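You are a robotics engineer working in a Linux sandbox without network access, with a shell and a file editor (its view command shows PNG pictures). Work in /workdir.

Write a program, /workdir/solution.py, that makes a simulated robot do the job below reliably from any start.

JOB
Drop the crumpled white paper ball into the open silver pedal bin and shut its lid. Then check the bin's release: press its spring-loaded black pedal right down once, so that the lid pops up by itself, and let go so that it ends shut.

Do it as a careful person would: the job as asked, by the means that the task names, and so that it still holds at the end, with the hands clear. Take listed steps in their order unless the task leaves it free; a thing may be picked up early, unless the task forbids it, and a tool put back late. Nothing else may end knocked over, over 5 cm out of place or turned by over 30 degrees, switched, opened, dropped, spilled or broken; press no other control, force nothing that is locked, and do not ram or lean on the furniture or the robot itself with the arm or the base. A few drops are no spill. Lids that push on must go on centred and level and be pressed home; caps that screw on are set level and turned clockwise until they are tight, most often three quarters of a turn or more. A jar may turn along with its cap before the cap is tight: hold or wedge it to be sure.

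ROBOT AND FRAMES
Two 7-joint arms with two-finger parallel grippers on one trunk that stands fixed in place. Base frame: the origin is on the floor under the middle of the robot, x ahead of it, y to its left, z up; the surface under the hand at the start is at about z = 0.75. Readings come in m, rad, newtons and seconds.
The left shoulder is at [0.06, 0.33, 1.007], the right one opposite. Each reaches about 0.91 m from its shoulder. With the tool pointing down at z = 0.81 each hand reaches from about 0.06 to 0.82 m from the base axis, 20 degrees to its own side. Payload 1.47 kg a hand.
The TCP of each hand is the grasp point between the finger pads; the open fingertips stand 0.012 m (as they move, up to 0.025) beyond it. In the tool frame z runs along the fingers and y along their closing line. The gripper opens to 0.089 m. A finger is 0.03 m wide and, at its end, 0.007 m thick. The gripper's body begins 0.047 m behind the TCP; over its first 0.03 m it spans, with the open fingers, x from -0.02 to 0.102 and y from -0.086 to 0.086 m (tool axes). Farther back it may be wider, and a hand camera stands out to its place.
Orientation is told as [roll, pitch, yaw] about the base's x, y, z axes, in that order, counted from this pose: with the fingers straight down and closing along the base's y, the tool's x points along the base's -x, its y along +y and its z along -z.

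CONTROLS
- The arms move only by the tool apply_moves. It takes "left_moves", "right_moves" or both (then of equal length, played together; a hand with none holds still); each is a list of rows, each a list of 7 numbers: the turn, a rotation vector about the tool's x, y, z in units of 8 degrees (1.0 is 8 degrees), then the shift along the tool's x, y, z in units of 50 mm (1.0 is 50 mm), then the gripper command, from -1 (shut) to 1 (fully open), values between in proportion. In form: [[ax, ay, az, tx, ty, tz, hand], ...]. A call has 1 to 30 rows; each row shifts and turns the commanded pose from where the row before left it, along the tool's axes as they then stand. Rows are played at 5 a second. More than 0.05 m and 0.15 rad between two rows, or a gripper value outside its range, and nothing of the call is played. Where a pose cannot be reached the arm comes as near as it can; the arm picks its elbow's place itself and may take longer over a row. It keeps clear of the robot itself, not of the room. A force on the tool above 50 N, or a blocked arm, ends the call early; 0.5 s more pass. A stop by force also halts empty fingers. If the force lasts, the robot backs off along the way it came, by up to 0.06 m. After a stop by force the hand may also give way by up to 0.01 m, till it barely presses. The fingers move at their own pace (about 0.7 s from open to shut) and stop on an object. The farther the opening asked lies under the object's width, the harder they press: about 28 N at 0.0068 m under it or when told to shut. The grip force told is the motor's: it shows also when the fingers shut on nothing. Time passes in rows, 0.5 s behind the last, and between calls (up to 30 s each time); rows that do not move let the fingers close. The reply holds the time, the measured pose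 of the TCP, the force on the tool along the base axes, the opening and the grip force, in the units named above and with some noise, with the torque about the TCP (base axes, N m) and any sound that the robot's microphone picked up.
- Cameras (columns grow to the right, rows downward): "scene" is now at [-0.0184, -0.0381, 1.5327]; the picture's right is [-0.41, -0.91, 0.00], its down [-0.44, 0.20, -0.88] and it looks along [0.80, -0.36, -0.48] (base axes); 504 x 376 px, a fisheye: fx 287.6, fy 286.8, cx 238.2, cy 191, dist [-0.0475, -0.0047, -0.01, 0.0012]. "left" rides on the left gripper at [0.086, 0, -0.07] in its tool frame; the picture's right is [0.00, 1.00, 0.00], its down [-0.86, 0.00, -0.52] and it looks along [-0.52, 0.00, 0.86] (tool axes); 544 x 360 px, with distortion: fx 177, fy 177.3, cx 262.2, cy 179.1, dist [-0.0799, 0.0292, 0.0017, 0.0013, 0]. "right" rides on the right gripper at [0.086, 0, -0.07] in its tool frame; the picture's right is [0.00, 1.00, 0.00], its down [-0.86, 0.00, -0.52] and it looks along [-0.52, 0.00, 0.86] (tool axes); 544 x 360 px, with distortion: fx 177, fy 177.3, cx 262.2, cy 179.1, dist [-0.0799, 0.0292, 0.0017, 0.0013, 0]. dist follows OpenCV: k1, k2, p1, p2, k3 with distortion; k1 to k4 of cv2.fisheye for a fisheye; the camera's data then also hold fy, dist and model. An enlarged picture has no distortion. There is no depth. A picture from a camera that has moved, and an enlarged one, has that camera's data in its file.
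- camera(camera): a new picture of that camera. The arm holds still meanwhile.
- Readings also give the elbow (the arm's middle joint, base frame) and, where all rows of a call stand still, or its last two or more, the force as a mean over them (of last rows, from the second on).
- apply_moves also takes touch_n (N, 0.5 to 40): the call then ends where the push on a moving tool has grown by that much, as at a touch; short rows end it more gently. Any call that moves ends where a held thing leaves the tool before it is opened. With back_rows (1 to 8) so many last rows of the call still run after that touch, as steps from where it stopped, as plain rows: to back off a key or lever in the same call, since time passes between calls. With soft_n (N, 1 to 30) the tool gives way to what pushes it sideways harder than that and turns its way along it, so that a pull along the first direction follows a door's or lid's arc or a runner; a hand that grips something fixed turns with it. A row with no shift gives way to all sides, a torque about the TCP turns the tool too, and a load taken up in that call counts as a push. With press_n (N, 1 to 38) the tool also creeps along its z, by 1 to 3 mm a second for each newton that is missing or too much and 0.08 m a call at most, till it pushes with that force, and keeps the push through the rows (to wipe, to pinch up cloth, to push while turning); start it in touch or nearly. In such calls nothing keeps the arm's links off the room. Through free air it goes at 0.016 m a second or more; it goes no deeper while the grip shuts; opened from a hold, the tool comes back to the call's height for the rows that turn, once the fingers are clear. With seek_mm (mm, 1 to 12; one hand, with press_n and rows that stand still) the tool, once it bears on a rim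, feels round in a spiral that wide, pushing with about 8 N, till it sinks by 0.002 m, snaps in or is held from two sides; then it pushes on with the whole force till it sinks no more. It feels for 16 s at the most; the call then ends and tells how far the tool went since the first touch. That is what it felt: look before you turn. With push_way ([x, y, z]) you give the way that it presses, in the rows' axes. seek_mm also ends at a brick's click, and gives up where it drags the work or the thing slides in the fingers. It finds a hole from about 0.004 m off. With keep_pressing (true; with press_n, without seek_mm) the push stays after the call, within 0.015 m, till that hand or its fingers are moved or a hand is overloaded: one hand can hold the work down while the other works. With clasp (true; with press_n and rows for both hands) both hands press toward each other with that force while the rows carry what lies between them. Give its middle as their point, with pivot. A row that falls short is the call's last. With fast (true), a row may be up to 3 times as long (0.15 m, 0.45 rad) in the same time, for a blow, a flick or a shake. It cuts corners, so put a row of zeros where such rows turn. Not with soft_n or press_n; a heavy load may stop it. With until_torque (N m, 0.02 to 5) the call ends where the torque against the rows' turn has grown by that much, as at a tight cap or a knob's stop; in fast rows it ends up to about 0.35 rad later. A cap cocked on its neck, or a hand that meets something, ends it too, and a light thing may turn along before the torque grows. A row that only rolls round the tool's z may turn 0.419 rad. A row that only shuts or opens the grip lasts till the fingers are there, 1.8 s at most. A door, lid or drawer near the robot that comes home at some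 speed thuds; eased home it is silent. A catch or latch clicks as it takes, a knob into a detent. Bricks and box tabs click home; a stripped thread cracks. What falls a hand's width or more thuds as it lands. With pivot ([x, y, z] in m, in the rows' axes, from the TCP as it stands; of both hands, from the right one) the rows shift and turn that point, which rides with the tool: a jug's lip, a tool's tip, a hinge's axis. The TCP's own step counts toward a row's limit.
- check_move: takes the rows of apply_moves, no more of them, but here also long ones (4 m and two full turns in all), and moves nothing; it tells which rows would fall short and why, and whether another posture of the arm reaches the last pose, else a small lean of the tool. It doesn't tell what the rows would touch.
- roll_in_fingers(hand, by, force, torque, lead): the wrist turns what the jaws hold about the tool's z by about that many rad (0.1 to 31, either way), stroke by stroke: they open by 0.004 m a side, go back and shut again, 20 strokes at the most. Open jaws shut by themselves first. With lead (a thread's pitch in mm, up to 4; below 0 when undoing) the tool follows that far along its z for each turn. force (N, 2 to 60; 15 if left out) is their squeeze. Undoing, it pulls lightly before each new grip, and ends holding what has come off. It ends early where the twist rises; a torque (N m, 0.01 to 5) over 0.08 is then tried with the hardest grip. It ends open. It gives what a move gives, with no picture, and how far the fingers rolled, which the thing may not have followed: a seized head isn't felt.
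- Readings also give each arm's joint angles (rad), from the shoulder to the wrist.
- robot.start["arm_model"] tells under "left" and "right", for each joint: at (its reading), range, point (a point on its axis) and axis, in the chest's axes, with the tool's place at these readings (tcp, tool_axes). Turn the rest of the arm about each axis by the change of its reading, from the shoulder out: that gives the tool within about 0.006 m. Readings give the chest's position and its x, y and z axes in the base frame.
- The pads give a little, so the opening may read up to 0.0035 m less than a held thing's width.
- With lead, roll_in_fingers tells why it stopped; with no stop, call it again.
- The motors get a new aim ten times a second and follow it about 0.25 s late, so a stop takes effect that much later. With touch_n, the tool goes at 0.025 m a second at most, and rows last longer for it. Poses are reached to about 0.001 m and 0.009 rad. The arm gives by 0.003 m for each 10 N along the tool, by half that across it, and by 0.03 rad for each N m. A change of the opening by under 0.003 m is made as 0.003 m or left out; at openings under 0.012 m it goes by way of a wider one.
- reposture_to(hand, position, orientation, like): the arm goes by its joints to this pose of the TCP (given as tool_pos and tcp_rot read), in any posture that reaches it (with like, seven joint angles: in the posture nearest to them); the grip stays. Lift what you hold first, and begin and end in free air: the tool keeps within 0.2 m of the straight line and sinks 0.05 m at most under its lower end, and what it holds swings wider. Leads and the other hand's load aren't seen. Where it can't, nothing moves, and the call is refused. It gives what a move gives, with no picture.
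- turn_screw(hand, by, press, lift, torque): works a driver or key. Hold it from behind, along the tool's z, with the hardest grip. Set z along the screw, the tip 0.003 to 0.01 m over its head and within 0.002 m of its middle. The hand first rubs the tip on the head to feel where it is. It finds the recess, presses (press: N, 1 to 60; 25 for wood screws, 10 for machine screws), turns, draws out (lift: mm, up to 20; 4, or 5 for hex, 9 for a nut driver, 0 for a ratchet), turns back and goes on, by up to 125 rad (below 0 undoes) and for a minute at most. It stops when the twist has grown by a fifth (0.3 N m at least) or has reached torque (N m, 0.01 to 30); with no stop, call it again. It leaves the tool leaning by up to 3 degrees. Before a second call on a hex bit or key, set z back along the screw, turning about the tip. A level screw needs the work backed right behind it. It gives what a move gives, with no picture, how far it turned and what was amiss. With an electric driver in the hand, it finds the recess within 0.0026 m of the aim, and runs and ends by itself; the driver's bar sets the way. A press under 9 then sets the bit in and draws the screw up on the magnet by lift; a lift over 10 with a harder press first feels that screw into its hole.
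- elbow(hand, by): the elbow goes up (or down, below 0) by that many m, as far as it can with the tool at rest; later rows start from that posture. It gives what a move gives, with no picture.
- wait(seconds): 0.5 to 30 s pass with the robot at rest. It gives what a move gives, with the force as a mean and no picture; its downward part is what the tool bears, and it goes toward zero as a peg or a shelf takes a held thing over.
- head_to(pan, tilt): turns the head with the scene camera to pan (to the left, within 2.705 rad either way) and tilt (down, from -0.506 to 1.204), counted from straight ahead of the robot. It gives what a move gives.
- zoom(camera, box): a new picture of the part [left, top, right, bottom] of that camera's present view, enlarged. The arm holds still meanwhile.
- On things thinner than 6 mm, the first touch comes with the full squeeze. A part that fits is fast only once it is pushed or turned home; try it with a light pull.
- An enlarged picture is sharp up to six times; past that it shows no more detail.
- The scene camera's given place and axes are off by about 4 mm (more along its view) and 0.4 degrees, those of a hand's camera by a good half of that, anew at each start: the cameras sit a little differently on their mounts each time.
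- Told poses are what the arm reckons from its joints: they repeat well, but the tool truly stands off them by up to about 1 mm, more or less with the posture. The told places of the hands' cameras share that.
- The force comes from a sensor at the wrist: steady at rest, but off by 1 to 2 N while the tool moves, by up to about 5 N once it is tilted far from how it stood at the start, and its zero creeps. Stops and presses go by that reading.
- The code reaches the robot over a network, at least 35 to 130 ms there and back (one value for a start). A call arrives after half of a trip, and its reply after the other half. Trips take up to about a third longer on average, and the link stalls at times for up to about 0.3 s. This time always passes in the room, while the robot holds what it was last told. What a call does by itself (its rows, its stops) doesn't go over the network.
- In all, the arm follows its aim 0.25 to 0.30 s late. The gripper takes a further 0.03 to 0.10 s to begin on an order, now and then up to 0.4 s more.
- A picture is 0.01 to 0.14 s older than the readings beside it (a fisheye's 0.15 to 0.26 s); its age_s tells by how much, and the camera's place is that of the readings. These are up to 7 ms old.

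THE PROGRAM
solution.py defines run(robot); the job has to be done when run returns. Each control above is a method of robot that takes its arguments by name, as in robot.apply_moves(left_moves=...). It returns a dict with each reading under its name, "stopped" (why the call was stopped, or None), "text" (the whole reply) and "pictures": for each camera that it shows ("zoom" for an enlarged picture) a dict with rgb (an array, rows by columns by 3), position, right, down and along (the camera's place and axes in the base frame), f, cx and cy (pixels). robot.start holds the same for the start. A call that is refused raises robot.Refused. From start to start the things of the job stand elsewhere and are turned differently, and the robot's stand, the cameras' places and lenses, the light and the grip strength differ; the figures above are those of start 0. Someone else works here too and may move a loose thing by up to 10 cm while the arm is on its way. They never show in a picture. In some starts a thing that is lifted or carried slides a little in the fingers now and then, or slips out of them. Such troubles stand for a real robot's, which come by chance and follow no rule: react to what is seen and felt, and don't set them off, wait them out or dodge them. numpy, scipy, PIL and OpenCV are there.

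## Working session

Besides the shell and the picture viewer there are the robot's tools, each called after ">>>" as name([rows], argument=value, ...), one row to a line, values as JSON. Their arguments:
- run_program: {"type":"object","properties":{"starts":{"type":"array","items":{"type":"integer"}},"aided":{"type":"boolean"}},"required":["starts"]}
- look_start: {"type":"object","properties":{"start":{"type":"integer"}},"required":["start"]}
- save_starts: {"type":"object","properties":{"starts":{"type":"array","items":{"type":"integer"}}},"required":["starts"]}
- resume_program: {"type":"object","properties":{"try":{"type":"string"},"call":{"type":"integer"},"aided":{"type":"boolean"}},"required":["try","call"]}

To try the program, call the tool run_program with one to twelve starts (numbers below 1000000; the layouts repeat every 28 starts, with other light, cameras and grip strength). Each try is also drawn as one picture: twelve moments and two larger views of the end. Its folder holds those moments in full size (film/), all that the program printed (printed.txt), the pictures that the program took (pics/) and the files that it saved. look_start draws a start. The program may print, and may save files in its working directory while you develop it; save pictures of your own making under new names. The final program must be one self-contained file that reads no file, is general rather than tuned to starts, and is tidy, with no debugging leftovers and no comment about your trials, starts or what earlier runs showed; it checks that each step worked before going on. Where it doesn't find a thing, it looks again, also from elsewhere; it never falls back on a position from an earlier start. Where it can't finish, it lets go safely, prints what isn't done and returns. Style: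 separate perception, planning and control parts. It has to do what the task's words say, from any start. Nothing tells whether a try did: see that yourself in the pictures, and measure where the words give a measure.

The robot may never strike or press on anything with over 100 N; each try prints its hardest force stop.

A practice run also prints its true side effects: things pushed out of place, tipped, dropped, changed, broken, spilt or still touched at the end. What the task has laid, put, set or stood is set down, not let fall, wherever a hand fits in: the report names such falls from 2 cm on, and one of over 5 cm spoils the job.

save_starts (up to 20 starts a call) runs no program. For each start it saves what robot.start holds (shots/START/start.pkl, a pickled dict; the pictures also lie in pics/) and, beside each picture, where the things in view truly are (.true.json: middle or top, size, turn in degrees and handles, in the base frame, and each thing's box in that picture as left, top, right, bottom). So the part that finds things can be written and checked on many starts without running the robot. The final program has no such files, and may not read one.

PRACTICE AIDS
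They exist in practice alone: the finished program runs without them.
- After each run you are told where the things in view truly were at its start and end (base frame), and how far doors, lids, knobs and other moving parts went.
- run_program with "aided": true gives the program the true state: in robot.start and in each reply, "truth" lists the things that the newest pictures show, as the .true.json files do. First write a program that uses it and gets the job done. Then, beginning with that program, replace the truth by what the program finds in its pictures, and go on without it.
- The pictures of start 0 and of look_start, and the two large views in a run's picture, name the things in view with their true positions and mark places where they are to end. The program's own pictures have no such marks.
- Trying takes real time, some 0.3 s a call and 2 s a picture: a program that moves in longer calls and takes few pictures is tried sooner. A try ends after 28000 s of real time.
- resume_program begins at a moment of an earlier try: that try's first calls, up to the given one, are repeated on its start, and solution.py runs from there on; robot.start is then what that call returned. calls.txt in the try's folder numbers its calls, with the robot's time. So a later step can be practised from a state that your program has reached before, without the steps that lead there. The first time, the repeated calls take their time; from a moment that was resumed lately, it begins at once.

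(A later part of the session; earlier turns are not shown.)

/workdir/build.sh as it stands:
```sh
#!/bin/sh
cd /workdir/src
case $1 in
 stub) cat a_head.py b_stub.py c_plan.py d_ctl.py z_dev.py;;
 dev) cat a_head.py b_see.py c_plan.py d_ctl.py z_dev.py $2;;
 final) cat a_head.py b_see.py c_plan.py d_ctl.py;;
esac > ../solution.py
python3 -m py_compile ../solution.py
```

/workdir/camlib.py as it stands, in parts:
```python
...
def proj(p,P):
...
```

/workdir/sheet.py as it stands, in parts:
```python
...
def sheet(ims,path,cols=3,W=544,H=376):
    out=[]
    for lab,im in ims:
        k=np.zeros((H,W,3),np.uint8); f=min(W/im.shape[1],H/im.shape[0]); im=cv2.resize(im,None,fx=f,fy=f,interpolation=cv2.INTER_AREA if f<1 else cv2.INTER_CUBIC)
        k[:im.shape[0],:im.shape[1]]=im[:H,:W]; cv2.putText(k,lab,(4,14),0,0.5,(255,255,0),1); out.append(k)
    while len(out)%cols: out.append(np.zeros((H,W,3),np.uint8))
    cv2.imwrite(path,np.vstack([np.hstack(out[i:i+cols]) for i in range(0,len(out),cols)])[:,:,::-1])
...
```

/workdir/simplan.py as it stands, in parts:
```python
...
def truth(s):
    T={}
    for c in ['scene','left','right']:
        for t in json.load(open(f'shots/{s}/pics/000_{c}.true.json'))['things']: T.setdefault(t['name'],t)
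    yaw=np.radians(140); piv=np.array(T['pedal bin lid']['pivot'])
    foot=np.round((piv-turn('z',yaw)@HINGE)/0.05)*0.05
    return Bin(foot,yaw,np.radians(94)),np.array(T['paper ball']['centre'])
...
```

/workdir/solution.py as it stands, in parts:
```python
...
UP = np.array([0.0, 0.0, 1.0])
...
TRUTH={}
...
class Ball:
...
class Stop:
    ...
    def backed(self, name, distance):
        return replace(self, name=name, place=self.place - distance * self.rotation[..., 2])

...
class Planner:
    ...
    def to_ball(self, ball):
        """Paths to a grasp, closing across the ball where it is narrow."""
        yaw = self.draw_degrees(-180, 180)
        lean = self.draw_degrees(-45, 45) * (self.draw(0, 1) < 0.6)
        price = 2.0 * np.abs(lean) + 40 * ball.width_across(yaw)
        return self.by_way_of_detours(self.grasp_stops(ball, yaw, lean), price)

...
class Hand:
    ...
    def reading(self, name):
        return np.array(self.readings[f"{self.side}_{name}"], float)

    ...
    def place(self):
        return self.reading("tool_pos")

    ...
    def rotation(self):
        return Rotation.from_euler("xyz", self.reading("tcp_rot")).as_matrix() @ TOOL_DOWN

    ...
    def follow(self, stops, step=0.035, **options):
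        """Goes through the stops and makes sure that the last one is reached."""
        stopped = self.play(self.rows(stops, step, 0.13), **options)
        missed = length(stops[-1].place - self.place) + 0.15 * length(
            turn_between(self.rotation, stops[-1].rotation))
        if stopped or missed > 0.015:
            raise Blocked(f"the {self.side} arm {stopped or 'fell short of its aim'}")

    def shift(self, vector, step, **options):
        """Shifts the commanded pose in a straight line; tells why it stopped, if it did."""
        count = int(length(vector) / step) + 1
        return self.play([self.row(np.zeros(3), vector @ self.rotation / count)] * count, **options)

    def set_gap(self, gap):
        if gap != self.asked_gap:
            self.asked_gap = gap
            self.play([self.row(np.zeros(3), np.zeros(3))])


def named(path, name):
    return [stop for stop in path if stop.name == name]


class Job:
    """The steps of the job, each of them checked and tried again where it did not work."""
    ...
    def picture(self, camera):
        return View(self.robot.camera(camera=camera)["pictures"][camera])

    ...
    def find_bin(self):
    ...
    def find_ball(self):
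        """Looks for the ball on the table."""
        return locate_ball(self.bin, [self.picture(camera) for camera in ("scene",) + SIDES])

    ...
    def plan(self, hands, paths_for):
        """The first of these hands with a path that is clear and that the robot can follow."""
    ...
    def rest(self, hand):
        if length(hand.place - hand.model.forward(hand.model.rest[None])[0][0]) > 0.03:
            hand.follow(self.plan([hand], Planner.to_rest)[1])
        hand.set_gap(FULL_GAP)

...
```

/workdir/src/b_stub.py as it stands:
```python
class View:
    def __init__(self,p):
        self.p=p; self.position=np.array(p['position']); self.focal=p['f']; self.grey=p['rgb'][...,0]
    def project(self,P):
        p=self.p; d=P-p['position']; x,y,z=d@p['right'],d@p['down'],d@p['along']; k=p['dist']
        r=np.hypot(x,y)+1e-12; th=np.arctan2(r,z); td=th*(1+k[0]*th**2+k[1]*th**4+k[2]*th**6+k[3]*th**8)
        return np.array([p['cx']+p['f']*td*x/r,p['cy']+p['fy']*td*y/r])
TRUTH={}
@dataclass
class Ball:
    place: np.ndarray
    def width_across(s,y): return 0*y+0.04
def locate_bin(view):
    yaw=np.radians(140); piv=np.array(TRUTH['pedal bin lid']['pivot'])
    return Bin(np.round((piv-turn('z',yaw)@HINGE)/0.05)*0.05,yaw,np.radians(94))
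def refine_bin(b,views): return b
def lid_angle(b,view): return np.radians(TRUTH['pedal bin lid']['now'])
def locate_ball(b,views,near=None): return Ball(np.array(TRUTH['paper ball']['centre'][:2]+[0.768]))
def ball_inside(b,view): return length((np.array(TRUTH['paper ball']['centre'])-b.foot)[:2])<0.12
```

```bash
cd /workdir && cat src/d_ctl.py && cat src/z_dev.py && cat camlib.py sheet.py simplan.py
```

```text
# ----------------------------------------------------------------------------- control

class Blocked(Failure):
    """A move did not reach its end."""


class Hand:
    """One arm with its gripper: turns stops into rows and keeps the readings up to date."""

    def __init__(self, robot, readings, side):
        self.robot, self.readings, self.side = robot, readings, side
        self.model = ArmModel(robot.start, side)
        self.asked_gap = FULL_GAP
        self.sounds = ""

    def reading(self, name):
        return np.array(self.readings[f"{self.side}_{name}"], float)

    @property
    def place(self):
        return self.reading("tool_pos")

    @property
    def rotation(self):
        return Rotation.from_euler("xyz", self.reading("tcp_rot")).as_matrix() @ TOOL_DOWN

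    @property
    def joints(self):
        return self.reading("joint angles")

    @property
    def holds_something(self):
        return self.asked_gap == 0 and self.reading("finger_gap") > 0.004

    def spheres(self):
        cover = self.model.spheres(self.joints[None], FULL_GAP)
        parts = cover["hand"], cover["links"]
        return np.concatenate([m[0] for m, _ in parts]), np.concatenate([r for _, r in parts])

    def row(self, swing, shift):
        return [*map(float, swing / np.radians(8)), *map(float, shift / 0.05),
                2 * self.asked_gap / FULL_GAP - 1]

    def rows(self, stops, step, swing_step):
        place, rotation, rows = self.place, self.rotation, []
        for stop in stops:
            shift, swing = stop.place - place, turn_between(rotation, stop.rotation)
            count = int(max(length(shift) / step, length(swing) / swing_step)) + 1
            for done in range(count):
                axes = rotation @ Rotation.from_rotvec(swing * done / count).as_matrix()
                rows.append(self.row(swing / count, shift @ axes / count))
            place, rotation = stop.place, stop.rotation
        return rows

    def play(self, rows, **options):
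        """Plays the rows and tells why they were stopped, if they were."""
        for first in range(0, len(rows), 30):
            reply = self.robot.apply_moves(**{f"{self.side}_moves": rows[first:first + 30]}, **options)
            self.readings.update(reply)
            self.sounds += str(reply.get("heard", ""))
            if reply["stopped"]:
                return reply["stopped"]
        return None

    def can_follow(self, stops):
        try:
            reply = self.robot.check_move(**{f"{self.side}_moves": self.rows(stops, 1.0, 1.5)})
        except self.robot.Refused:
            return False
        return not any("fall short" in name for name in reply)

    def follow(self, stops, step=0.035, **options):
        """Goes through the stops and makes sure that the last one is reached."""
        stopped = self.play(self.rows(stops, step, 0.13), **options)
        missed = length(stops[-1].place - self.place) + 0.15 * length(
            turn_between(self.rotation, stops[-1].rotation))
        if stopped or missed > 0.015:
            raise Blocked(f"the {self.side} arm {stopped or 'fell short of its aim'}")

    def shift(self, vector, step, **options):
        """Shifts the commanded pose in a straight line; tells why it stopped, if it did."""
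        count = int(length(vector) / step) + 1
        return self.play([self.row(np.zeros(3), vector @ self.rotation / count)] * count, **options)

    def set_gap(self, gap):
        if gap != self.asked_gap:
            self.asked_gap = gap
            self.play([self.row(np.zeros(3), np.zeros(3))])


def named(path, name):
    return [stop for stop in path if stop.name == name]


class Job:
    """The steps of the job, each of them checked and tried again where it did not work."""

    def __init__(self, robot):
        self.robot = robot
        readings = dict(robot.start)
        self.hands = [Hand(robot, readings, side) for side in SIDES]
        self.head = robot.start["pictures"]["scene"]["position"]
        self.random = np.random.default_rng(0)
        self.bin = None

    # Looking

    def picture(self, camera):
        return View(self.robot.camera(camera=camera)["pictures"][camera])

    def turn_head(self, pan, tilt):
        self.robot.head_to(pan=float(pan), tilt=float(np.clip(tilt, -0.5, 1.2)))
        self.robot.wait(seconds=0.5)

    def face(self, point):
        sight = point - self.head
        self.turn_head(np.arctan2(sight[1], sight[0]), np.arctan2(-sight[2], length(sight[:2])))

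    def close_up(self, wide, middle, radius):
        """An enlarged picture from the head of the sphere round a point."""
        half = wide.focal * radius / length(middle - wide.position)
        centre, size = wide.project(middle), np.array(wide.grey.shape[::-1])
        box = np.concatenate([np.maximum(centre - half, 0), np.minimum(centre + half, size)])
        return View(self.robot.zoom(camera="scene", box=[int(v) for v in box])["pictures"]["zoom"])

    def find_bin(self):
        for pan in (0.0, -0.6, 0.6):
            self.turn_head(pan, 0.6)
            self.bin = locate_bin(self.picture("scene"))
            if self.bin is not None:
                self.face(self.bin.mouth - 0.05 * UP)
                wide = self.picture("scene")
                views = [self.close_up(wide, self.bin.mouth - 0.02 * UP, 0.32)]
                self.bin = refine_bin(self.bin, views + [self.picture(side) for side in SIDES])
                return
        raise Failure("no open bin is to be seen")

    def read_lid(self):
        """Looks how far the lid is open."""
        wide = self.picture("scene")
        view = self.close_up(wide, self.bin.mouth + 0.09 * UP, 0.23)
        self.bin = replace(self.bin, lid=lid_angle(self.bin, view))
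        return self.bin.lid

    def find_ball(self):
        """Looks for the ball on the table."""
        return locate_ball(self.bin, [self.picture(camera) for camera in ("scene",) + SIDES])

    # Moving

    def by_nearness(self, point):
        return sorted(self.hands, key=lambda hand: length(hand.model.shoulder - point))

    def plan(self, hands, paths_for):
        """The first of these hands with a path that is clear and that the robot can follow."""
        for hand in hands:
            other = next(h for h in self.hands if h is not hand)
            planner = Planner(hand.model, hand.joints, other.spheres(), self.bin, self.random)
            for _ in range(3):
                for path in paths_for(planner)[:6]:
                    if hand.can_follow(path):
                        return hand, path
        raise Blocked("no clear path was found")

    def rest(self, hand):
        if length(hand.place - hand.model.forward(hand.model.rest[None])[0][0]) > 0.03:
            hand.follow(self.plan([hand], Planner.to_rest)[1])
        hand.set_gap(FULL_GAP)

    def clear_hands(self):
        for hand in self.hands:
            self.rest(hand)

    # The steps

    def pick(self, ball):
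        """Takes the ball from the table; gives the hand that holds it, or None."""
        hand, path = self.plan(self.by_nearness(ball.place), lambda planner: planner.to_ball(ball))
        for _ in range(4):
            hand.follow(named(path, "approach"))
            seen = locate_ball(self.bin, [self.picture(hand.side)], near=ball.place)
            if seen is None:
                return None
            moved, ball = seen.place - ball.place, seen
            if length(moved) < 0.02:
                break
            hand, path = self.plan([hand], lambda planner: planner.to_ball(ball))
        else:
            return None
        hover, grasp, lift = (replace(stop, place=stop.place + moved) for stop in path[-3:])
        hand.follow([hover, grasp.backed("approach", 0.045)], 0.02)
        self.picture(hand.side)
        hand.follow([grasp], 0.005, touch_n=6)
        self.picture(hand.side)
        hand.set_gap(0.0)
        hand.follow([lift], 0.012)
        return hand if hand.holds_something else None

    def drop(self, hand):
        """Lets the ball go over the opening, and looks whether it lies in the bin."""
        hand.follow(self.plan([hand], Planner.to_drop)[1], 0.028)
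        hand.set_gap(FULL_GAP)
        self.robot.wait(seconds=1.0)
        view = self.picture(hand.side)
        self.bin = refine_bin(self.bin, [view])
        return ball_inside(self.bin, view)

    def bin_the_ball(self):
        self.find_bin()
        ball = self.find_ball()
        self.rest(self.by_nearness(ball.place)[1])
        hand = self.pick(ball)
        if hand is None or not self.drop(hand):
            raise Failure("the ball is not in the bin")

    def shut_lid(self):
        hand, path = self.plan(self.by_nearness(self.bin.on_lid(TAB_MIDDLE)), Planner.to_shut_lid)
        hand.set_gap(CAGE_GAP)
        hand.follow(named(path, "approach"))
        self.picture(hand.side)
        hand.follow(named(path, "straddle"), 0.005, touch_n=8)
        self.picture(hand.side)
        hand.follow(named(path, "lead"), 0.014)
        hand.follow(named(path, "land"), 0.004, touch_n=8)
        self.picture(hand.side)
        self.bin = replace(self.bin, lid=0.0)
        hand.follow(named(path, "leave"), 0.012)
        self.rest(hand)
        if self.read_lid() > 0.07:
            raise Failure("the lid is not shut")

    def try_pedal(self):
        hand, path = self.plan(self.by_nearness(self.bin.on_body(PEDAL_MIDDLE)), Planner.to_pedal)
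        hand.set_gap(0.0)
        hand.follow(named(path, "approach"))
        self.picture(hand.side)
        hand.follow(named(path, "ready"), 0.012)
        top = hand.place[2]
        self.picture(hand.side)
        hand.shift(-(0.02 + PEDAL_TRAVEL - 0.005) * UP, 0.002, touch_n=22)
        hand.shift(-0.02 * UP, 0.0008, touch_n=10)
        self.read_lid()
        hand.shift((top - 0.012 - hand.place[2]) * UP, 0.0013)
        hand.follow(named(path, "ready") + named(path, "approach")[-1:], 0.012)
        self.bin = replace(self.bin, lid=0.0)
        self.rest(hand)
        self.read_lid()


def run(robot):
    job = Job(robot)
    job.bin_the_ball()
    job.shut_lid()
    job.try_pedal()


import pickle as _pk, time as _tm, sys as _sys
np.set_printoptions(precision=4,suppress=True,linewidth=200)
if 'TRUTH' not in globals(): TRUTH={}
class _Spy:
    def __init__(s,r):
        s.r=r; s.start=r.start; s.Refused=r.Refused; s.log=[]; s.n=0; s.note(r.start); s.rd=dict(r.start)
    def note(s,rep):
        for t in rep.get('truth',[]): TRUTH[t['name']]=t
    def __getattr__(s,name):
        f=getattr(s.r,name)
        def g(**k):
            rep=f(**k); s.n+=1; s.note(rep)
            fr=_sys._getframe(1); st=[]
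            while fr and fr.f_code.co_name!='_run': st.append(fr.f_code.co_name); fr=fr.f_back
            st=[x for x in st[::-1] if x not in('run','play','picture')]
            s.rd.update({a:b for a,b in rep.items() if a.startswith(('left_','right_'))})
            s.log.append(dict(n=s.n,name=name,args=k,stack=st,rep=rep,truth=dict(TRUTH),rd={a:b for a,b in s.rd.items() if a.startswith(('left_','right_'))}))
            ex={a:b for a,b in rep.items() if not a.startswith(('left_','right_','chest','head p')) and 'allow a turn' not in a and a not in('text','pictures','truth','time') and b is not None}
            tr={a[-4:]:(b['now'] if 'now' in b else b['centre']) for a,b in TRUTH.items() if a!='pedal bin'}
            if name=='apply_moves':
                h='left' if 'left_moves' in k else 'right'
                print(s.n,rep['time'],'/'.join(st[-3:]),h[0],len(k[h+'_moves']),rep[h+'_tool_pos'],'F',rep[h+'_contact_force'],'gap',rep[h+'_finger_gap'],'q',np.round(rep[h+'_joint angles'],2).tolist(),ex or '',tr or '')
            elif name=='check_move': print(s.n,'check',rep['text'][:150])
            else: print(s.n,name,k.get('camera',''),'/'.join(st[-3:]),rep.get('heard',''),tr or '')
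            return rep
        return g
_real_run=run
def _run(robot):
    spy=_Spy(robot); t=_tm.process_time()
    try: _real_run(spy)
    finally:
        print('cpu',_tm.process_time()-t)
        _pk.dump(dict(start=robot.start,log=spy.log),open('log.pkl','wb'))
run=_run
import numpy as np, cv2, json, pickle, glob, os
def loadpic(path):
    p=json.load(open(path[:-4]+'.json')); p={k:(np.array(v) if isinstance(v,list) else v) for k,v in p.items()}
    p['rgb']=cv2.imread(path)[:,:,::-1].copy(); return p
def proj(p,P):
    d=np.asarray(P,float)-p['position']; x,y,z=d@p['right'],d@p['down'],d@p['along']
    m=p.get('model'); k=p.get('dist')
    if m=='fisheye':
        r=np.hypot(x,y)+1e-12; th=np.arctan2(r,z); td=th*(1+k[0]*th**2+k[1]*th**4+k[2]*th**6+k[3]*th**8); a,b=td*x/r,td*y/r
    else:
        a,b=x/z,y/z
        if m=='radial':
            r2=a*a+b*b; g=1+k[0]*r2+k[1]*r2**2+k[4]*r2**3
            a,b=a*g+2*k[2]*a*b+k[3]*(r2+2*a*a),b*g+k[2]*(r2+2*b*b)+2*k[3]*a*b
    return np.stack([p['cx']+p['f']*a,p['cy']+p.get('fy',p['f'])*b],-1)
import pickle,sys,numpy as np,cv2
def sheet(ims,path,cols=3,W=544,H=376):
    out=[]
    for lab,im in ims:
        k=np.zeros((H,W,3),np.uint8); f=min(W/im.shape[1],H/im.shape[0]); im=cv2.resize(im,None,fx=f,fy=f,interpolation=cv2.INTER_AREA if f<1 else cv2.INTER_CUBIC)
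        k[:im.shape[0],:im.shape[1]]=im[:H,:W]; cv2.putText(k,lab,(4,14),0,0.5,(255,255,0),1); out.append(k)
    while len(out)%cols: out.append(np.zeros((H,W,3),np.uint8))
    cv2.imwrite(path,np.vstack([np.hstack(out[i:i+cols]) for i in range(0,len(out),cols)])[:,:,::-1])
if __name__=='__main__':
    import glob
    L=pickle.load(open(glob.glob(f'runs/{sys.argv[1]}*/log.pkl')[0],'rb'))['log']; ns=list(map(int,sys.argv[2:]))
    sheet([(f"{e['n']} {e['stack'][-1]}",p['rgb']) for e in L if e['n'] in ns for p in e['rep']['pictures'].values()],'v/a.png')
import sys,time,pickle,json
src=''.join(open(f'src/{n}.py').read() for n in ['a_head','c_plan']); exec(src)
np.set_printoptions(precision=2,suppress=True,linewidth=200)
def truth(s):
    T={}
    for c in ['scene','left','right']:
        for t in json.load(open(f'shots/{s}/pics/000_{c}.true.json'))['things']: T.setdefault(t['name'],t)
    yaw=np.radians(140); piv=np.array(T['pedal bin lid']['pivot'])
    foot=np.round((piv-turn('z',yaw)@HINGE)/0.05)*0.05
    return Bin(foot,yaw,np.radians(94)),np.array(T['paper ball']['centre'])
class B:
    def __init__(s,p): s.place=p
    def width_across(s,y): return 0*y+0.04
def runpath(m,q,path,bin_,pl):
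    info=[9,9]
    for st in path:
        p,R,_,_=m.forward(q[None]); w=turn_between(R[0],st.rotation)
        n=int((length(st.place-p[0])+0.15*length(w))/0.015)+1
        if st.lid is not None: bin_=replace(bin_,lid=st.lid)
        for k in range(1,n+1):
            q=m.track(q[None],p+(st.place-p)*k/n,R@Rotation.from_rotvec(w*k/n).as_matrix())[0][0]
            info[1]=min(info[1],m.strain(q[None])[0])
        info[0]=min(info[0],pl.clearance(q[None],st,bin_)[0][0])
    return q,info
if __name__=='__main__':
  for s in map(int,sys.argv[1:]):
    st=pickle.load(open(f'shots/{s}/start.pkl','rb')); bin_,ball=truth(s); ball[2]=0.768
    M={h:ArmModel(st,h) for h in SIDES}; Q={h:M[h].reference.copy() for h in SIDES}; rnd=np.random.default_rng(0)
    print('start',s,bin_.foot,ball)
    def step(h,name,f,upto=None):
        o=[x for x in SIDES if x!=h][0]; c=M[o].spheres(Q[o][None],FULL_GAP)
        other=np.concatenate([c[k][0][0] for k in('hand','links')]),np.concatenate([c[k][1] for k in('hand','links')])
        pl=Planner(M[h],Q[h],other,bin_,rnd); t=time.time(); ps=f(pl)
        if not ps: print('   ',name,'NONE'); return
        Q[h],info=runpath(M[h],Q[h],ps[0][:upto],bin_,pl)
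        print(f'    {name:6s} n={len(ps):3d} t={time.time()-t:.1f} room {info[0]:.3f} strain {info[1]:.2f}',Q[h],'z',ps[0][-1].rotation[:,2],'x',ps[0][-1].rotation[:,0])
    step('right','ball',lambda p:p.to_ball(B(ball)))
    step('right','drop',lambda p:p.to_drop())
    step('right','lid',lambda p:p.to_shut_lid())
    bin_=replace(bin_,lid=0.0)
    step('right','home',lambda p:p.to_rest())
    step('left','pedal',lambda p:p.to_pedal())
```

```bash
cd /workdir && python3 sheet.py 008_start3 3 6 7 8 9 10 11 12 17 && ls runs && ls runs/008_start3 && cat runs/008_start3/calls.txt | head -70 | cut -c1-120
```

```text
003_start1
004_start1
005_start1
006_start1
007_start0
008_start14
008_start15
008_start17
008_start18
008_start19
008_start21
008_start26
008_start3
008_start5
008_start6
008_start8
008_start9
calls.txt
film
film.png
log.pkl
pics
printed.txt
solution.py
1 1.1 s head_to
2 2.2 s wait
3 2.3 s camera
4 3.4 s head_to
5 4.5 s wait
6 4.6 s camera
7 4.7 s zoom
8 4.8 s camera
9 4.9 s camera
10 4.9 s camera
11 5.0 s camera
12 5.1 s camera
13 7.2 s check_move
14 9.2 s apply_moves
15 11.5 s check_move
16 15.2 s apply_moves
17 15.3 s camera
18 16.7 s apply_moves
19 16.8 s camera
20 19.4 s apply_moves
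21 19.4 s camera
22 21.5 s apply_moves
23 23.1 s apply_moves
24 24.3 s check_move
25 29.8 s apply_moves
26 31.0 s apply_moves
27 32.6 s wait
28 32.6 s camera
29 34.6 s check_move
30 35.8 s apply_moves
31 38.8 s apply_moves
32 38.8 s camera
33 43.0 s apply_moves
34 43.1 s camera
35 49.7 s apply_moves
36 50.7 s apply_moves
37 53.5 s apply_moves
38 53.5 s camera
39 55.3 s apply_moves
40 58.2 s check_move
41 63.4 s apply_moves
42 64.6 s apply_moves
43 64.7 s camera
44 64.7 s zoom
45 67.7 s check_move
46 69.1 s apply_moves
47 73.3 s apply_moves
48 73.3 s camera
49 75.1 s apply_moves
50 75.2 s camera
51 80.6 s apply_moves
52 84.2 s apply_moves
53 84.3 s camera
54 84.4 s zoom
55 91.0 s apply_moves
56 93.0 s apply_moves
57 95.4 s check_move
58 100.0 s apply_moves
59 101.4 s apply_moves
60 101.5 s camera
61 101.5 s zoom
```

View /workdir/v/a.png

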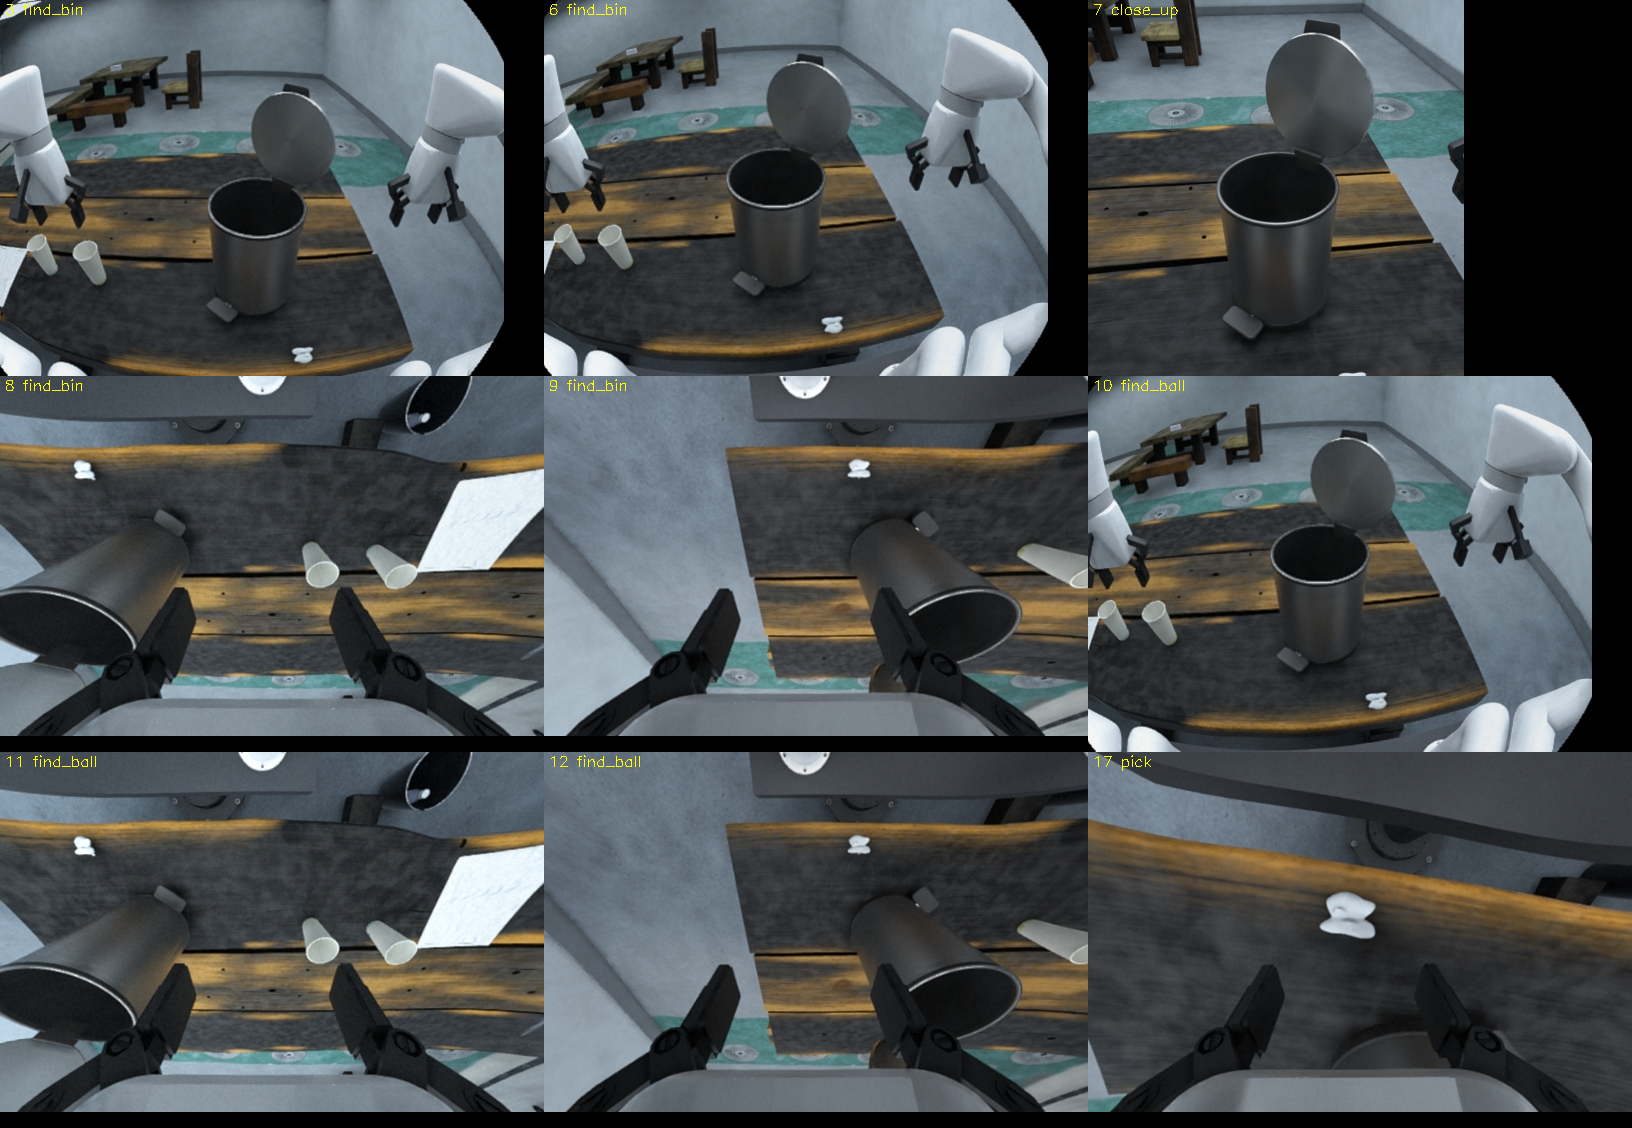

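```bash
cd /workdir && cat > g1.py <<'E'
import pickle,glob,numpy as np,cv2
from camlib import proj
from sheet import sheet
from scipy.spatial.transform import Rotation as R
ims=[]
for d in sorted(glob.glob('runs/00[78]_*')):
    L=pickle.load(open(d+'/log.pkl','rb'))['log']
    pk=[e for e in L if e['stack'] and 'pick' in e['stack']]
    cams=[e for e in pk if e['name']=='camera']
    cl=[e for e in pk if e['stack'][-1]=='set_gap'][0]
    i=L.index(cl); h='left' if 'left_moves' in cl['args'] else 'right'
    b=cams[-1]['truth']['paper ball']
    rot=np.degrees(cl['rep'][h+'_tcp_rot'])
    print(d,h,{k:b[k] for k in b if k not in('name','box')},'rot',rot.round(0),'z0',L[i-1]['rd'][h+'_tool_pos'][2],'z',cl['rep'][h+'_tool_pos'][2],'gap',cl['rep'][h+'_finger_gap'],cl['rep'][h+'_contact_force'],'after',L[i+1]['rep'][h+'_finger_gap'])
    for e in cams[-1:]+cams[-3:-2]:
        p=e['rep']['pictures'][h]; c=proj(p,e['truth']['paper ball']['centre']); dist=np.linalg.norm(p['position']-np.array(b['centre']))
        r=int(177*0.06/dist); im=cv2.getRectSubPix(np.ascontiguousarray(p['rgb']),(2*r,2*r),(float(c[0]),float(c[1])))
        ims.append((f"{d[10:]} g{cl['rep'][h+'_finger_gap']:.3f} dz{cl['rep'][h+'_tool_pos'][2]-L[i-1]['rd'][h+'_tool_pos'][2]:.3f}",im))
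sheet(ims,'v/a.png',cols=6,W=250,H=250)
E
python3 g1.py
```

```text
runs/007_start0 right {'centre': [0.323, -0.224, 0.763], 'size': [0.06, 0.052, 0.045], 'yaw': 39.0, 'tilt': 27, 'foot_top_z': [0.726, 0.799]} rot [0. 5. 5.] z0 0.7792 z 0.7831 gap 0.0484 [-4.4, -3.0, 15.8] after 0.0451
runs/008_start14 right {'centre': [0.389, -0.258, 0.763], 'size': [0.06, 0.052, 0.045], 'yaw': 33.0, 'tilt': 27, 'foot_top_z': [0.726, 0.799]} rot [  2.  -0. -65.] z0 0.7771 z 0.7869 gap 0.0307 [5.8, 5.4, 14.4] after 0.0255
runs/008_start15 right {'centre': [0.66, -0.122, 0.763], 'size': [0.06, 0.052, 0.045], 'yaw': -78.0, 'tilt': 27, 'foot_top_z': [0.726, 0.799]} rot [   0.   15. -128.] z0 0.7802 z 0.7836 gap 0.0472 [-2.6, -1.6, 5.8] after 0.0448
runs/008_start17 right {'centre': [0.536, -0.055, 0.763], 'size': [0.06, 0.052, 0.045], 'yaw': 142.0, 'tilt': 27, 'foot_top_z': [0.726, 0.799]} rot [  0.   0. -39.] z0 0.7783 z 0.7787 gap 0.0328 [-0.8, -0.2, 2.4] after 0.0325
runs/008_start18 right {'centre': [0.493, -0.479, 0.763], 'size': [0.06, 0.052, 0.045], 'yaw': -117.0, 'tilt': 27, 'foot_top_z': [0.726, 0.799]} rot [ -1.  -1. -50.] z0 0.7779 z 0.7847 gap 0.0396 [-3.9, -0.2, 15.3] after 0.0279
runs/008_start19 right {'centre': [0.294, -0.049, 0.763], 'size': [0.06, 0.052, 0.045], 'yaw': -115.0, 'tilt': 27, 'foot_top_z': [0.726, 0.799]} rot [-0. -0.  3.] z0 0.7782 z 0.7773 gap 0.032 [-0.3, -0.7, 0.8] after 0.0194
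runs/008_start21 right {'centre': [0.62, -0.172, 0.763], 'size': [0.06, 0.052, 0.045], 'yaw': -104.0, 'tilt': 27, 'foot_top_z': [0.726, 0.799]} rot [  0.   0. -66.] z0 0.7779 z 0.7869 gap 0.0319 [-4.2, 2.9, 13.5] after 0.0
runs/008_start26 right {'centre': [0.552, -0.082, 0.763], 'size': [0.06, 0.052, 0.045], 'yaw': -37.0, 'tilt': 27, 'foot_top_z': [0.726, 0.799]} rot [  0.  -0. -65.] z0 0.7783 z 0.7817 gap 0.0471 [-1.7, -1.0, 6.1] after 0.0441
runs/008_start3 right {'centre': [0.284, -0.179, 0.763], 'size': [0.06, 0.052, 0.045], 'yaw': -105.0, 'tilt': 27, 'foot_top_z': [0.726, 0.799]} rot [-0. 12.  9.] z0 0.7797 z 0.7818 gap 0.0405 [-0.3, 0.1, 5.4] after 0.0405
runs/008_start5 right {'centre': [0.672, -0.172, 0.763], 'size': [0.06, 0.052, 0.045], 'yaw': 64.0, 'tilt': 27, 'foot_top_z': [0.726, 0.799]} rot [  1.  -0. -39.] z0 0.7783 z 0.7888 gap 0.036 [-0.8, 1.9, 12.8] after 0.0252
runs/008_start6 right {'centre': [0.687, -0.157, 0.763], 'size': [0.06, 0.052, 0.045], 'yaw': -13.0, 'tilt': 27, 'foot_top_z': [0.726, 0.799]} rot [ -0.  -0. -58.] z0 0.7784 z 0.783 gap 0.0456 [-0.6, -0.9, 5.0] after 0.0451
runs/008_start8 right {'centre': [0.711, -0.281, 0.763], 'size': [0.06, 0.052, 0.045], 'yaw': -7.0, 'tilt': 27, 'foot_top_z': [0.726, 0.799]} rot [   1.   16. -116.] z0 0.7817 z 0.7945 gap 0.0317 [-2.4, -1.6, 16.5] after 0.0203
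runs/008_start9 right {'centre': [0.484, -0.387, 0.763], 'size': [0.06, 0.052, 0.045], 'yaw': 0.0, 'tilt': 27, 'foot_top_z': [0.726, 0.799]} rot [  0.   0. -66.] z0 0.7779 z 0.7796 gap 0.0415 [-1.4, -0.2, 4.1] after 0.0403
```

View /workdir/v/a.png

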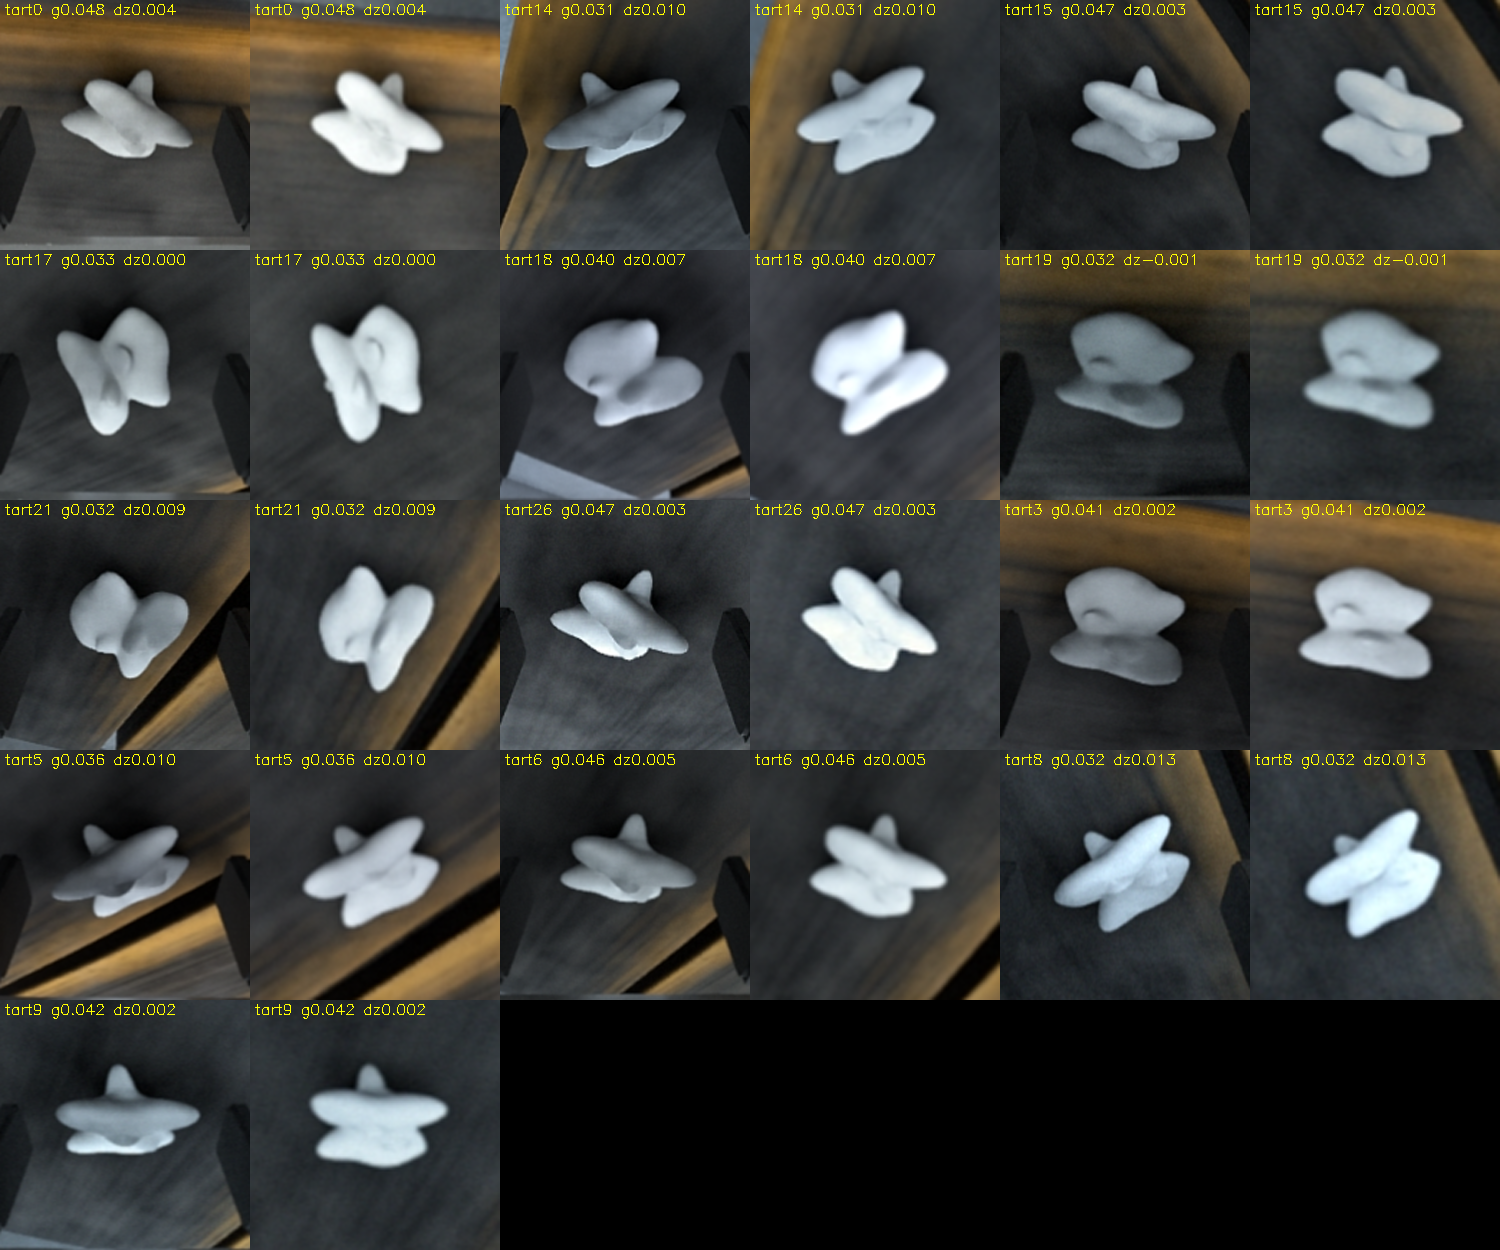

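```bash
cd /workdir && cat > g2.py <<'E'
import pickle,glob,numpy as np,cv2
from camlib import proj
from sheet import sheet
from scipy.spatial.transform import Rotation as R
g=np.arange(-0.04,0.0401,0.001); zs=np.arange(0.75,0.80,0.001)
X,Y,Z=np.meshgrid(g,g,zs,indexing='ij'); P=np.stack([X,Y,Z],-1).reshape(-1,3)
votes=np.zeros(len(P)); n=0
for d in sorted(glob.glob('runs/00[78]_*')):
    L=pickle.load(open(d+'/log.pkl','rb'))['log']
    cams=[e for e in L if e['stack'] and 'pick' in e['stack'] and e['name']=='camera']
    for e in cams[-3:]:
        b=e['truth']['paper ball']; p=e['rep']['pictures']['right']
        W=P@R.from_euler('z',b['yaw'],degrees=True).as_matrix().T+[b['centre'][0],b['centre'][1],0]
        c=proj(p,b['centre']).astype(int); v=p['rgb'].min(2).astype(np.float32)
        r=int(177*0.05/np.linalg.norm(p['position']-np.array(b['centre'])))
        roi=v[max(c[1]-r,0):c[1]+r,c[0]-r:c[0]+r]; t=0.6*np.median(roi)+0.4*np.percentile(roi,90)
        m=(v>t).astype(np.uint8); m=cv2.dilate(m,np.ones((2,2),np.uint8))
        uv=proj(p,W).round().astype(int); uv[:,0]=uv[:,0].clip(0,543); uv[:,1]=uv[:,1].clip(0,359)
        votes+=m[uv[:,1],uv[:,0]]; n+=1
V=(votes>=0.85*n).reshape(X.shape); np.save('v/ballvox.npy',P[V.ravel()])
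Q=P[V.ravel()]; print(n,len(Q),Q.min(0),Q.max(0),Q.mean(0))
ims=[]
for k in range(0,40,3):
    im=np.dstack([(votes.reshape(X.shape)[:,:,k]/n*128+V[:,:,k]*127).astype(np.uint8).T[::-1]]*3); ims.append((f'z {zs[k]:.3f}',im))
h=(V*np.arange(len(zs))).max(2); ims.append(('height',np.dstack([(h*6).astype(np.uint8).T[::-1]]*3)))
sheet(ims,'v/a.png',cols=5,W=250,H=250)
for rel in range(0,180,10):
    a=np.radians(-rel); u=np.array([-np.sin(a),np.cos(a),0]); t=np.array([np.cos(a),np.sin(a),0])
    c=Q.mean(0); S=Q[(np.abs((Q-[0,0,0])@t)<0.015)&(Q[:,2]>0.757)]; s=S@u
    lo=S[s<s.min()+0.0015].mean(0); hi=S[s>s.max()-0.0015].mean(0)
    print(rel,'full',(np.ptp(Q@u)).round(3),'pad',np.ptp(s).round(3),'contacts t,z',(lo@t).round(3),lo[2].round(3),(hi@t).round(3),hi[2].round(3))
E
python3 g2.py
```

```text
39 41439 [-0.03  -0.023  0.75 ] [0.03  0.024 0.789] [ 1.01237964e-03 -2.93926012e-04  7.64634909e-01]
0 full 0.047 pad 0.046 contacts t,z -0.008 0.761 0.006 0.767
10 full 0.053 pad 0.053 contacts t,z -0.011 0.763 0.014 0.769
20 full 0.058 pad 0.058 contacts t,z -0.008 0.763 0.012 0.768
30 full 0.061 pad 0.061 contacts t,z -0.004 0.764 0.009 0.767
40 full 0.062 pad 0.062 contacts t,z 0.001 0.764 0.004 0.767
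50 full 0.062 pad 0.062 contacts t,z 0.005 0.764 -0.001 0.766
60 full 0.06 pad 0.06 contacts t,z 0.009 0.764 -0.006 0.766
70 full 0.058 pad 0.058 contacts t,z -0.013 0.771 -0.011 0.766
80 full 0.058 pad 0.057 contacts t,z -0.009 0.771 -0.003 0.763
90 full 0.06 pad 0.059 contacts t,z -0.005 0.772 0.005 0.758
100 full 0.061 pad 0.06 contacts t,z -0.0 0.773 0.001 0.758
110 full 0.061 pad 0.06 contacts t,z 0.004 0.773 -0.003 0.758
120 full 0.059 pad 0.058 contacts t,z 0.008 0.774 -0.005 0.758
130 full 0.056 pad 0.055 contacts t,z 0.011 0.775 -0.006 0.758
140 full 0.052 pad 0.052 contacts t,z 0.009 0.772 -0.005 0.759
150 full 0.051 pad 0.051 contacts t,z -0.001 0.76 -0.007 0.759
160 full 0.049 pad 0.049 contacts t,z 0.003 0.76 -0.007 0.759
170 full 0.047 pad 0.047 contacts t,z 0.006 0.761 -0.005 0.759
```

View /workdir/v/a.png

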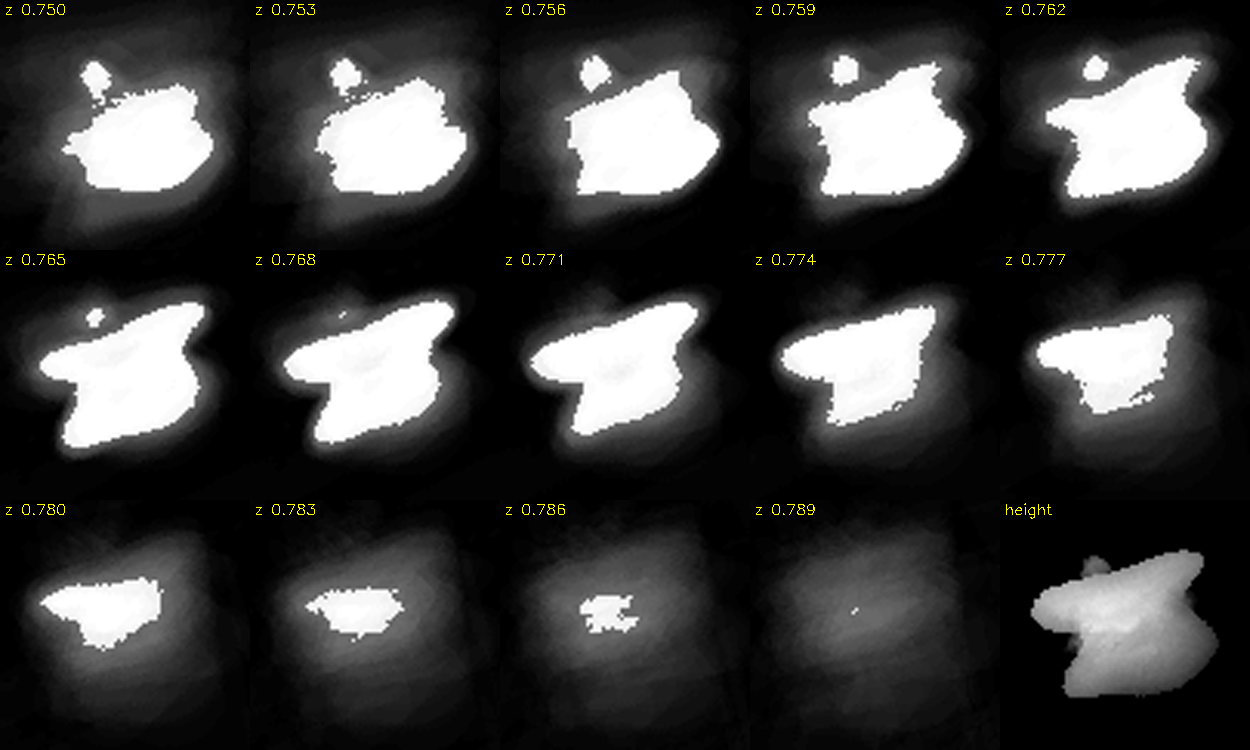

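```bash
cd /workdir && cat > src/z_dev.py <<'E'


import pickle as _pk, time as _tm, sys as _sys
np.set_printoptions(precision=4,suppress=True,linewidth=200)
if 'TRUTH' not in globals(): TRUTH={}
_LOG=open('trace.txt','w')
def _p(*a): print(*a,file=_LOG); _LOG.flush()
class _Spy:
    def __init__(s,r):
        s.r=r; s.start=r.start; s.Refused=r.Refused; s.log=[]; s.n=0; s.note(r.start); s.rd=dict(r.start)
    def note(s,rep):
        for t in rep.get('truth',[]): TRUTH[t['name']]=t
    def __getattr__(s,name):
        f=getattr(s.r,name)
        def g(**k):
            rep=f(**k); s.n+=1; s.note(rep)
            fr=_sys._getframe(1); st=[]
            while fr and fr.f_code.co_name!='_run': st.append(fr.f_code.co_name); fr=fr.f_back
            st=[x for x in st[::-1] if x not in('run','play','picture')]
            s.rd.update({a:b for a,b in rep.items() if a.startswith(('left_','right_'))})
            s.log.append(dict(n=s.n,name=name,args=k,stack=st,rep=rep,truth=dict(TRUTH),rd={a:b for a,b in s.rd.items() if a.startswith(('left_','right_'))}))
            ex={a:b for a,b in rep.items() if not a.startswith(('left_','right_','chest','head p')) and 'allow a turn' not in a and a not in('text','pictures','truth','time') and b is not None}
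            tr={a[-4:]:(b['now'] if 'now' in b else b['centre']) for a,b in TRUTH.items() if a!='pedal bin'}
            if name=='apply_moves':
                h='left' if 'left_moves' in k else 'right'
                _p(s.n,rep['time'],'/'.join(st[-3:]),h[0],len(k[h+'_moves']),rep[h+'_tool_pos'],'F',rep[h+'_contact_force'],'gap',rep[h+'_finger_gap'],'q',np.round(rep[h+'_joint angles'],2).tolist(),ex or '',tr or '')
            elif name=='check_move': _p(s.n,'check',rep['text'][:150])
            else: _p(s.n,name,k.get('camera',''),'/'.join(st[-3:]),rep.get('heard',''),tr or '')
            return rep
        return g
_real_run=run
def _run(robot):
    spy=_Spy(robot); t=_tm.process_time()
    try: (globals().get('_experiment') or _real_run)(spy)
    finally:
        _p('cpu',_tm.process_time()-t)
        _pk.dump(dict(start=robot.start,log=spy.log),open('log.pkl','wb'))
run=_run
E
cat > src/x_sweep.py <<'E'
def _experiment(robot):
    job=Job(robot); job.find_bin(); ball=job.find_ball()
    b=TRUTH['paper ball']
    rel={0:150,1:160,2:170,4:190,7:200,10:165,11:175,12:185,13:195,16:155,20:210,22:180}
    import json
    key=min(rel,key=lambda k:np.linalg.norm(np.array(BALLS[k])-np.array(b['centre'][:2])))
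    want=np.radians(b['yaw']-rel[key])
    Ball.width_across=lambda s,y: 0.04+0.5*np.abs((y-want+np.pi/2)%np.pi-np.pi/2)
    job.rest(job.hands[0])
    hand,path=job.plan(job.hands[1:],lambda p:p.to_ball(ball))
    hand.follow(named(path,'approach')); job.picture('right')
    hover,grasp,lift=path[-3:]
    hand.follow([grasp.backed("approach", 0.045)], 0.02); job.picture('right')
    hand.follow([grasp], 0.005, touch_n=6); job.picture('right')
    z0=hand.place[2]; x=hand.rotation[:,1]; yaw=np.degrees(np.arctan2(-x[0],x[1]))
    hand.set_gap(0.0); job.picture('right')
    out=[('rel',round((b['yaw']-yaw)%180),'lean',round(np.degrees(np.arccos(-hand.rotation[2,2])))),('dz',round(hand.place[2]-z0,4),'gap',float(hand.reading('finger_gap')),'F',hand.reading('contact_force').tolist())]
    out.append((hand.shift(0.05*UP,0.012),float(hand.reading('finger_gap')))); job.picture('right')
    robot.wait(seconds=2)
    out.append((hand.shift(0.03*UP,0.012),float(hand.reading('finger_gap')))); job.picture('right')
    print(out)
E
python3 - <<'E'
import simplan
print('BALLS =',{s:simplan.truth(s)[1][:2].tolist() for s in [0,1,2,4,7,10,11,12,13,16,20,22]},file=open('/workdir/src/x_sweep.py','a'))
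E
./build.sh stub && cat src/x_sweep.py >> solution.py && tail -1 solution.py
```

```text
BALLS = {0: [0.323, -0.224], 1: [0.311, -0.116], 2: [0.444, -0.303], 4: [0.522, -0.283], 7: [0.356, -0.222], 10: [0.593, -0.232], 11: [0.426, -0.195], 12: [0.647, -0.146], 13: [0.383, -0.102], 16: [0.282, -0.224], 20: [0.611, -0.223], 22: [0.598, -0.156]}
```

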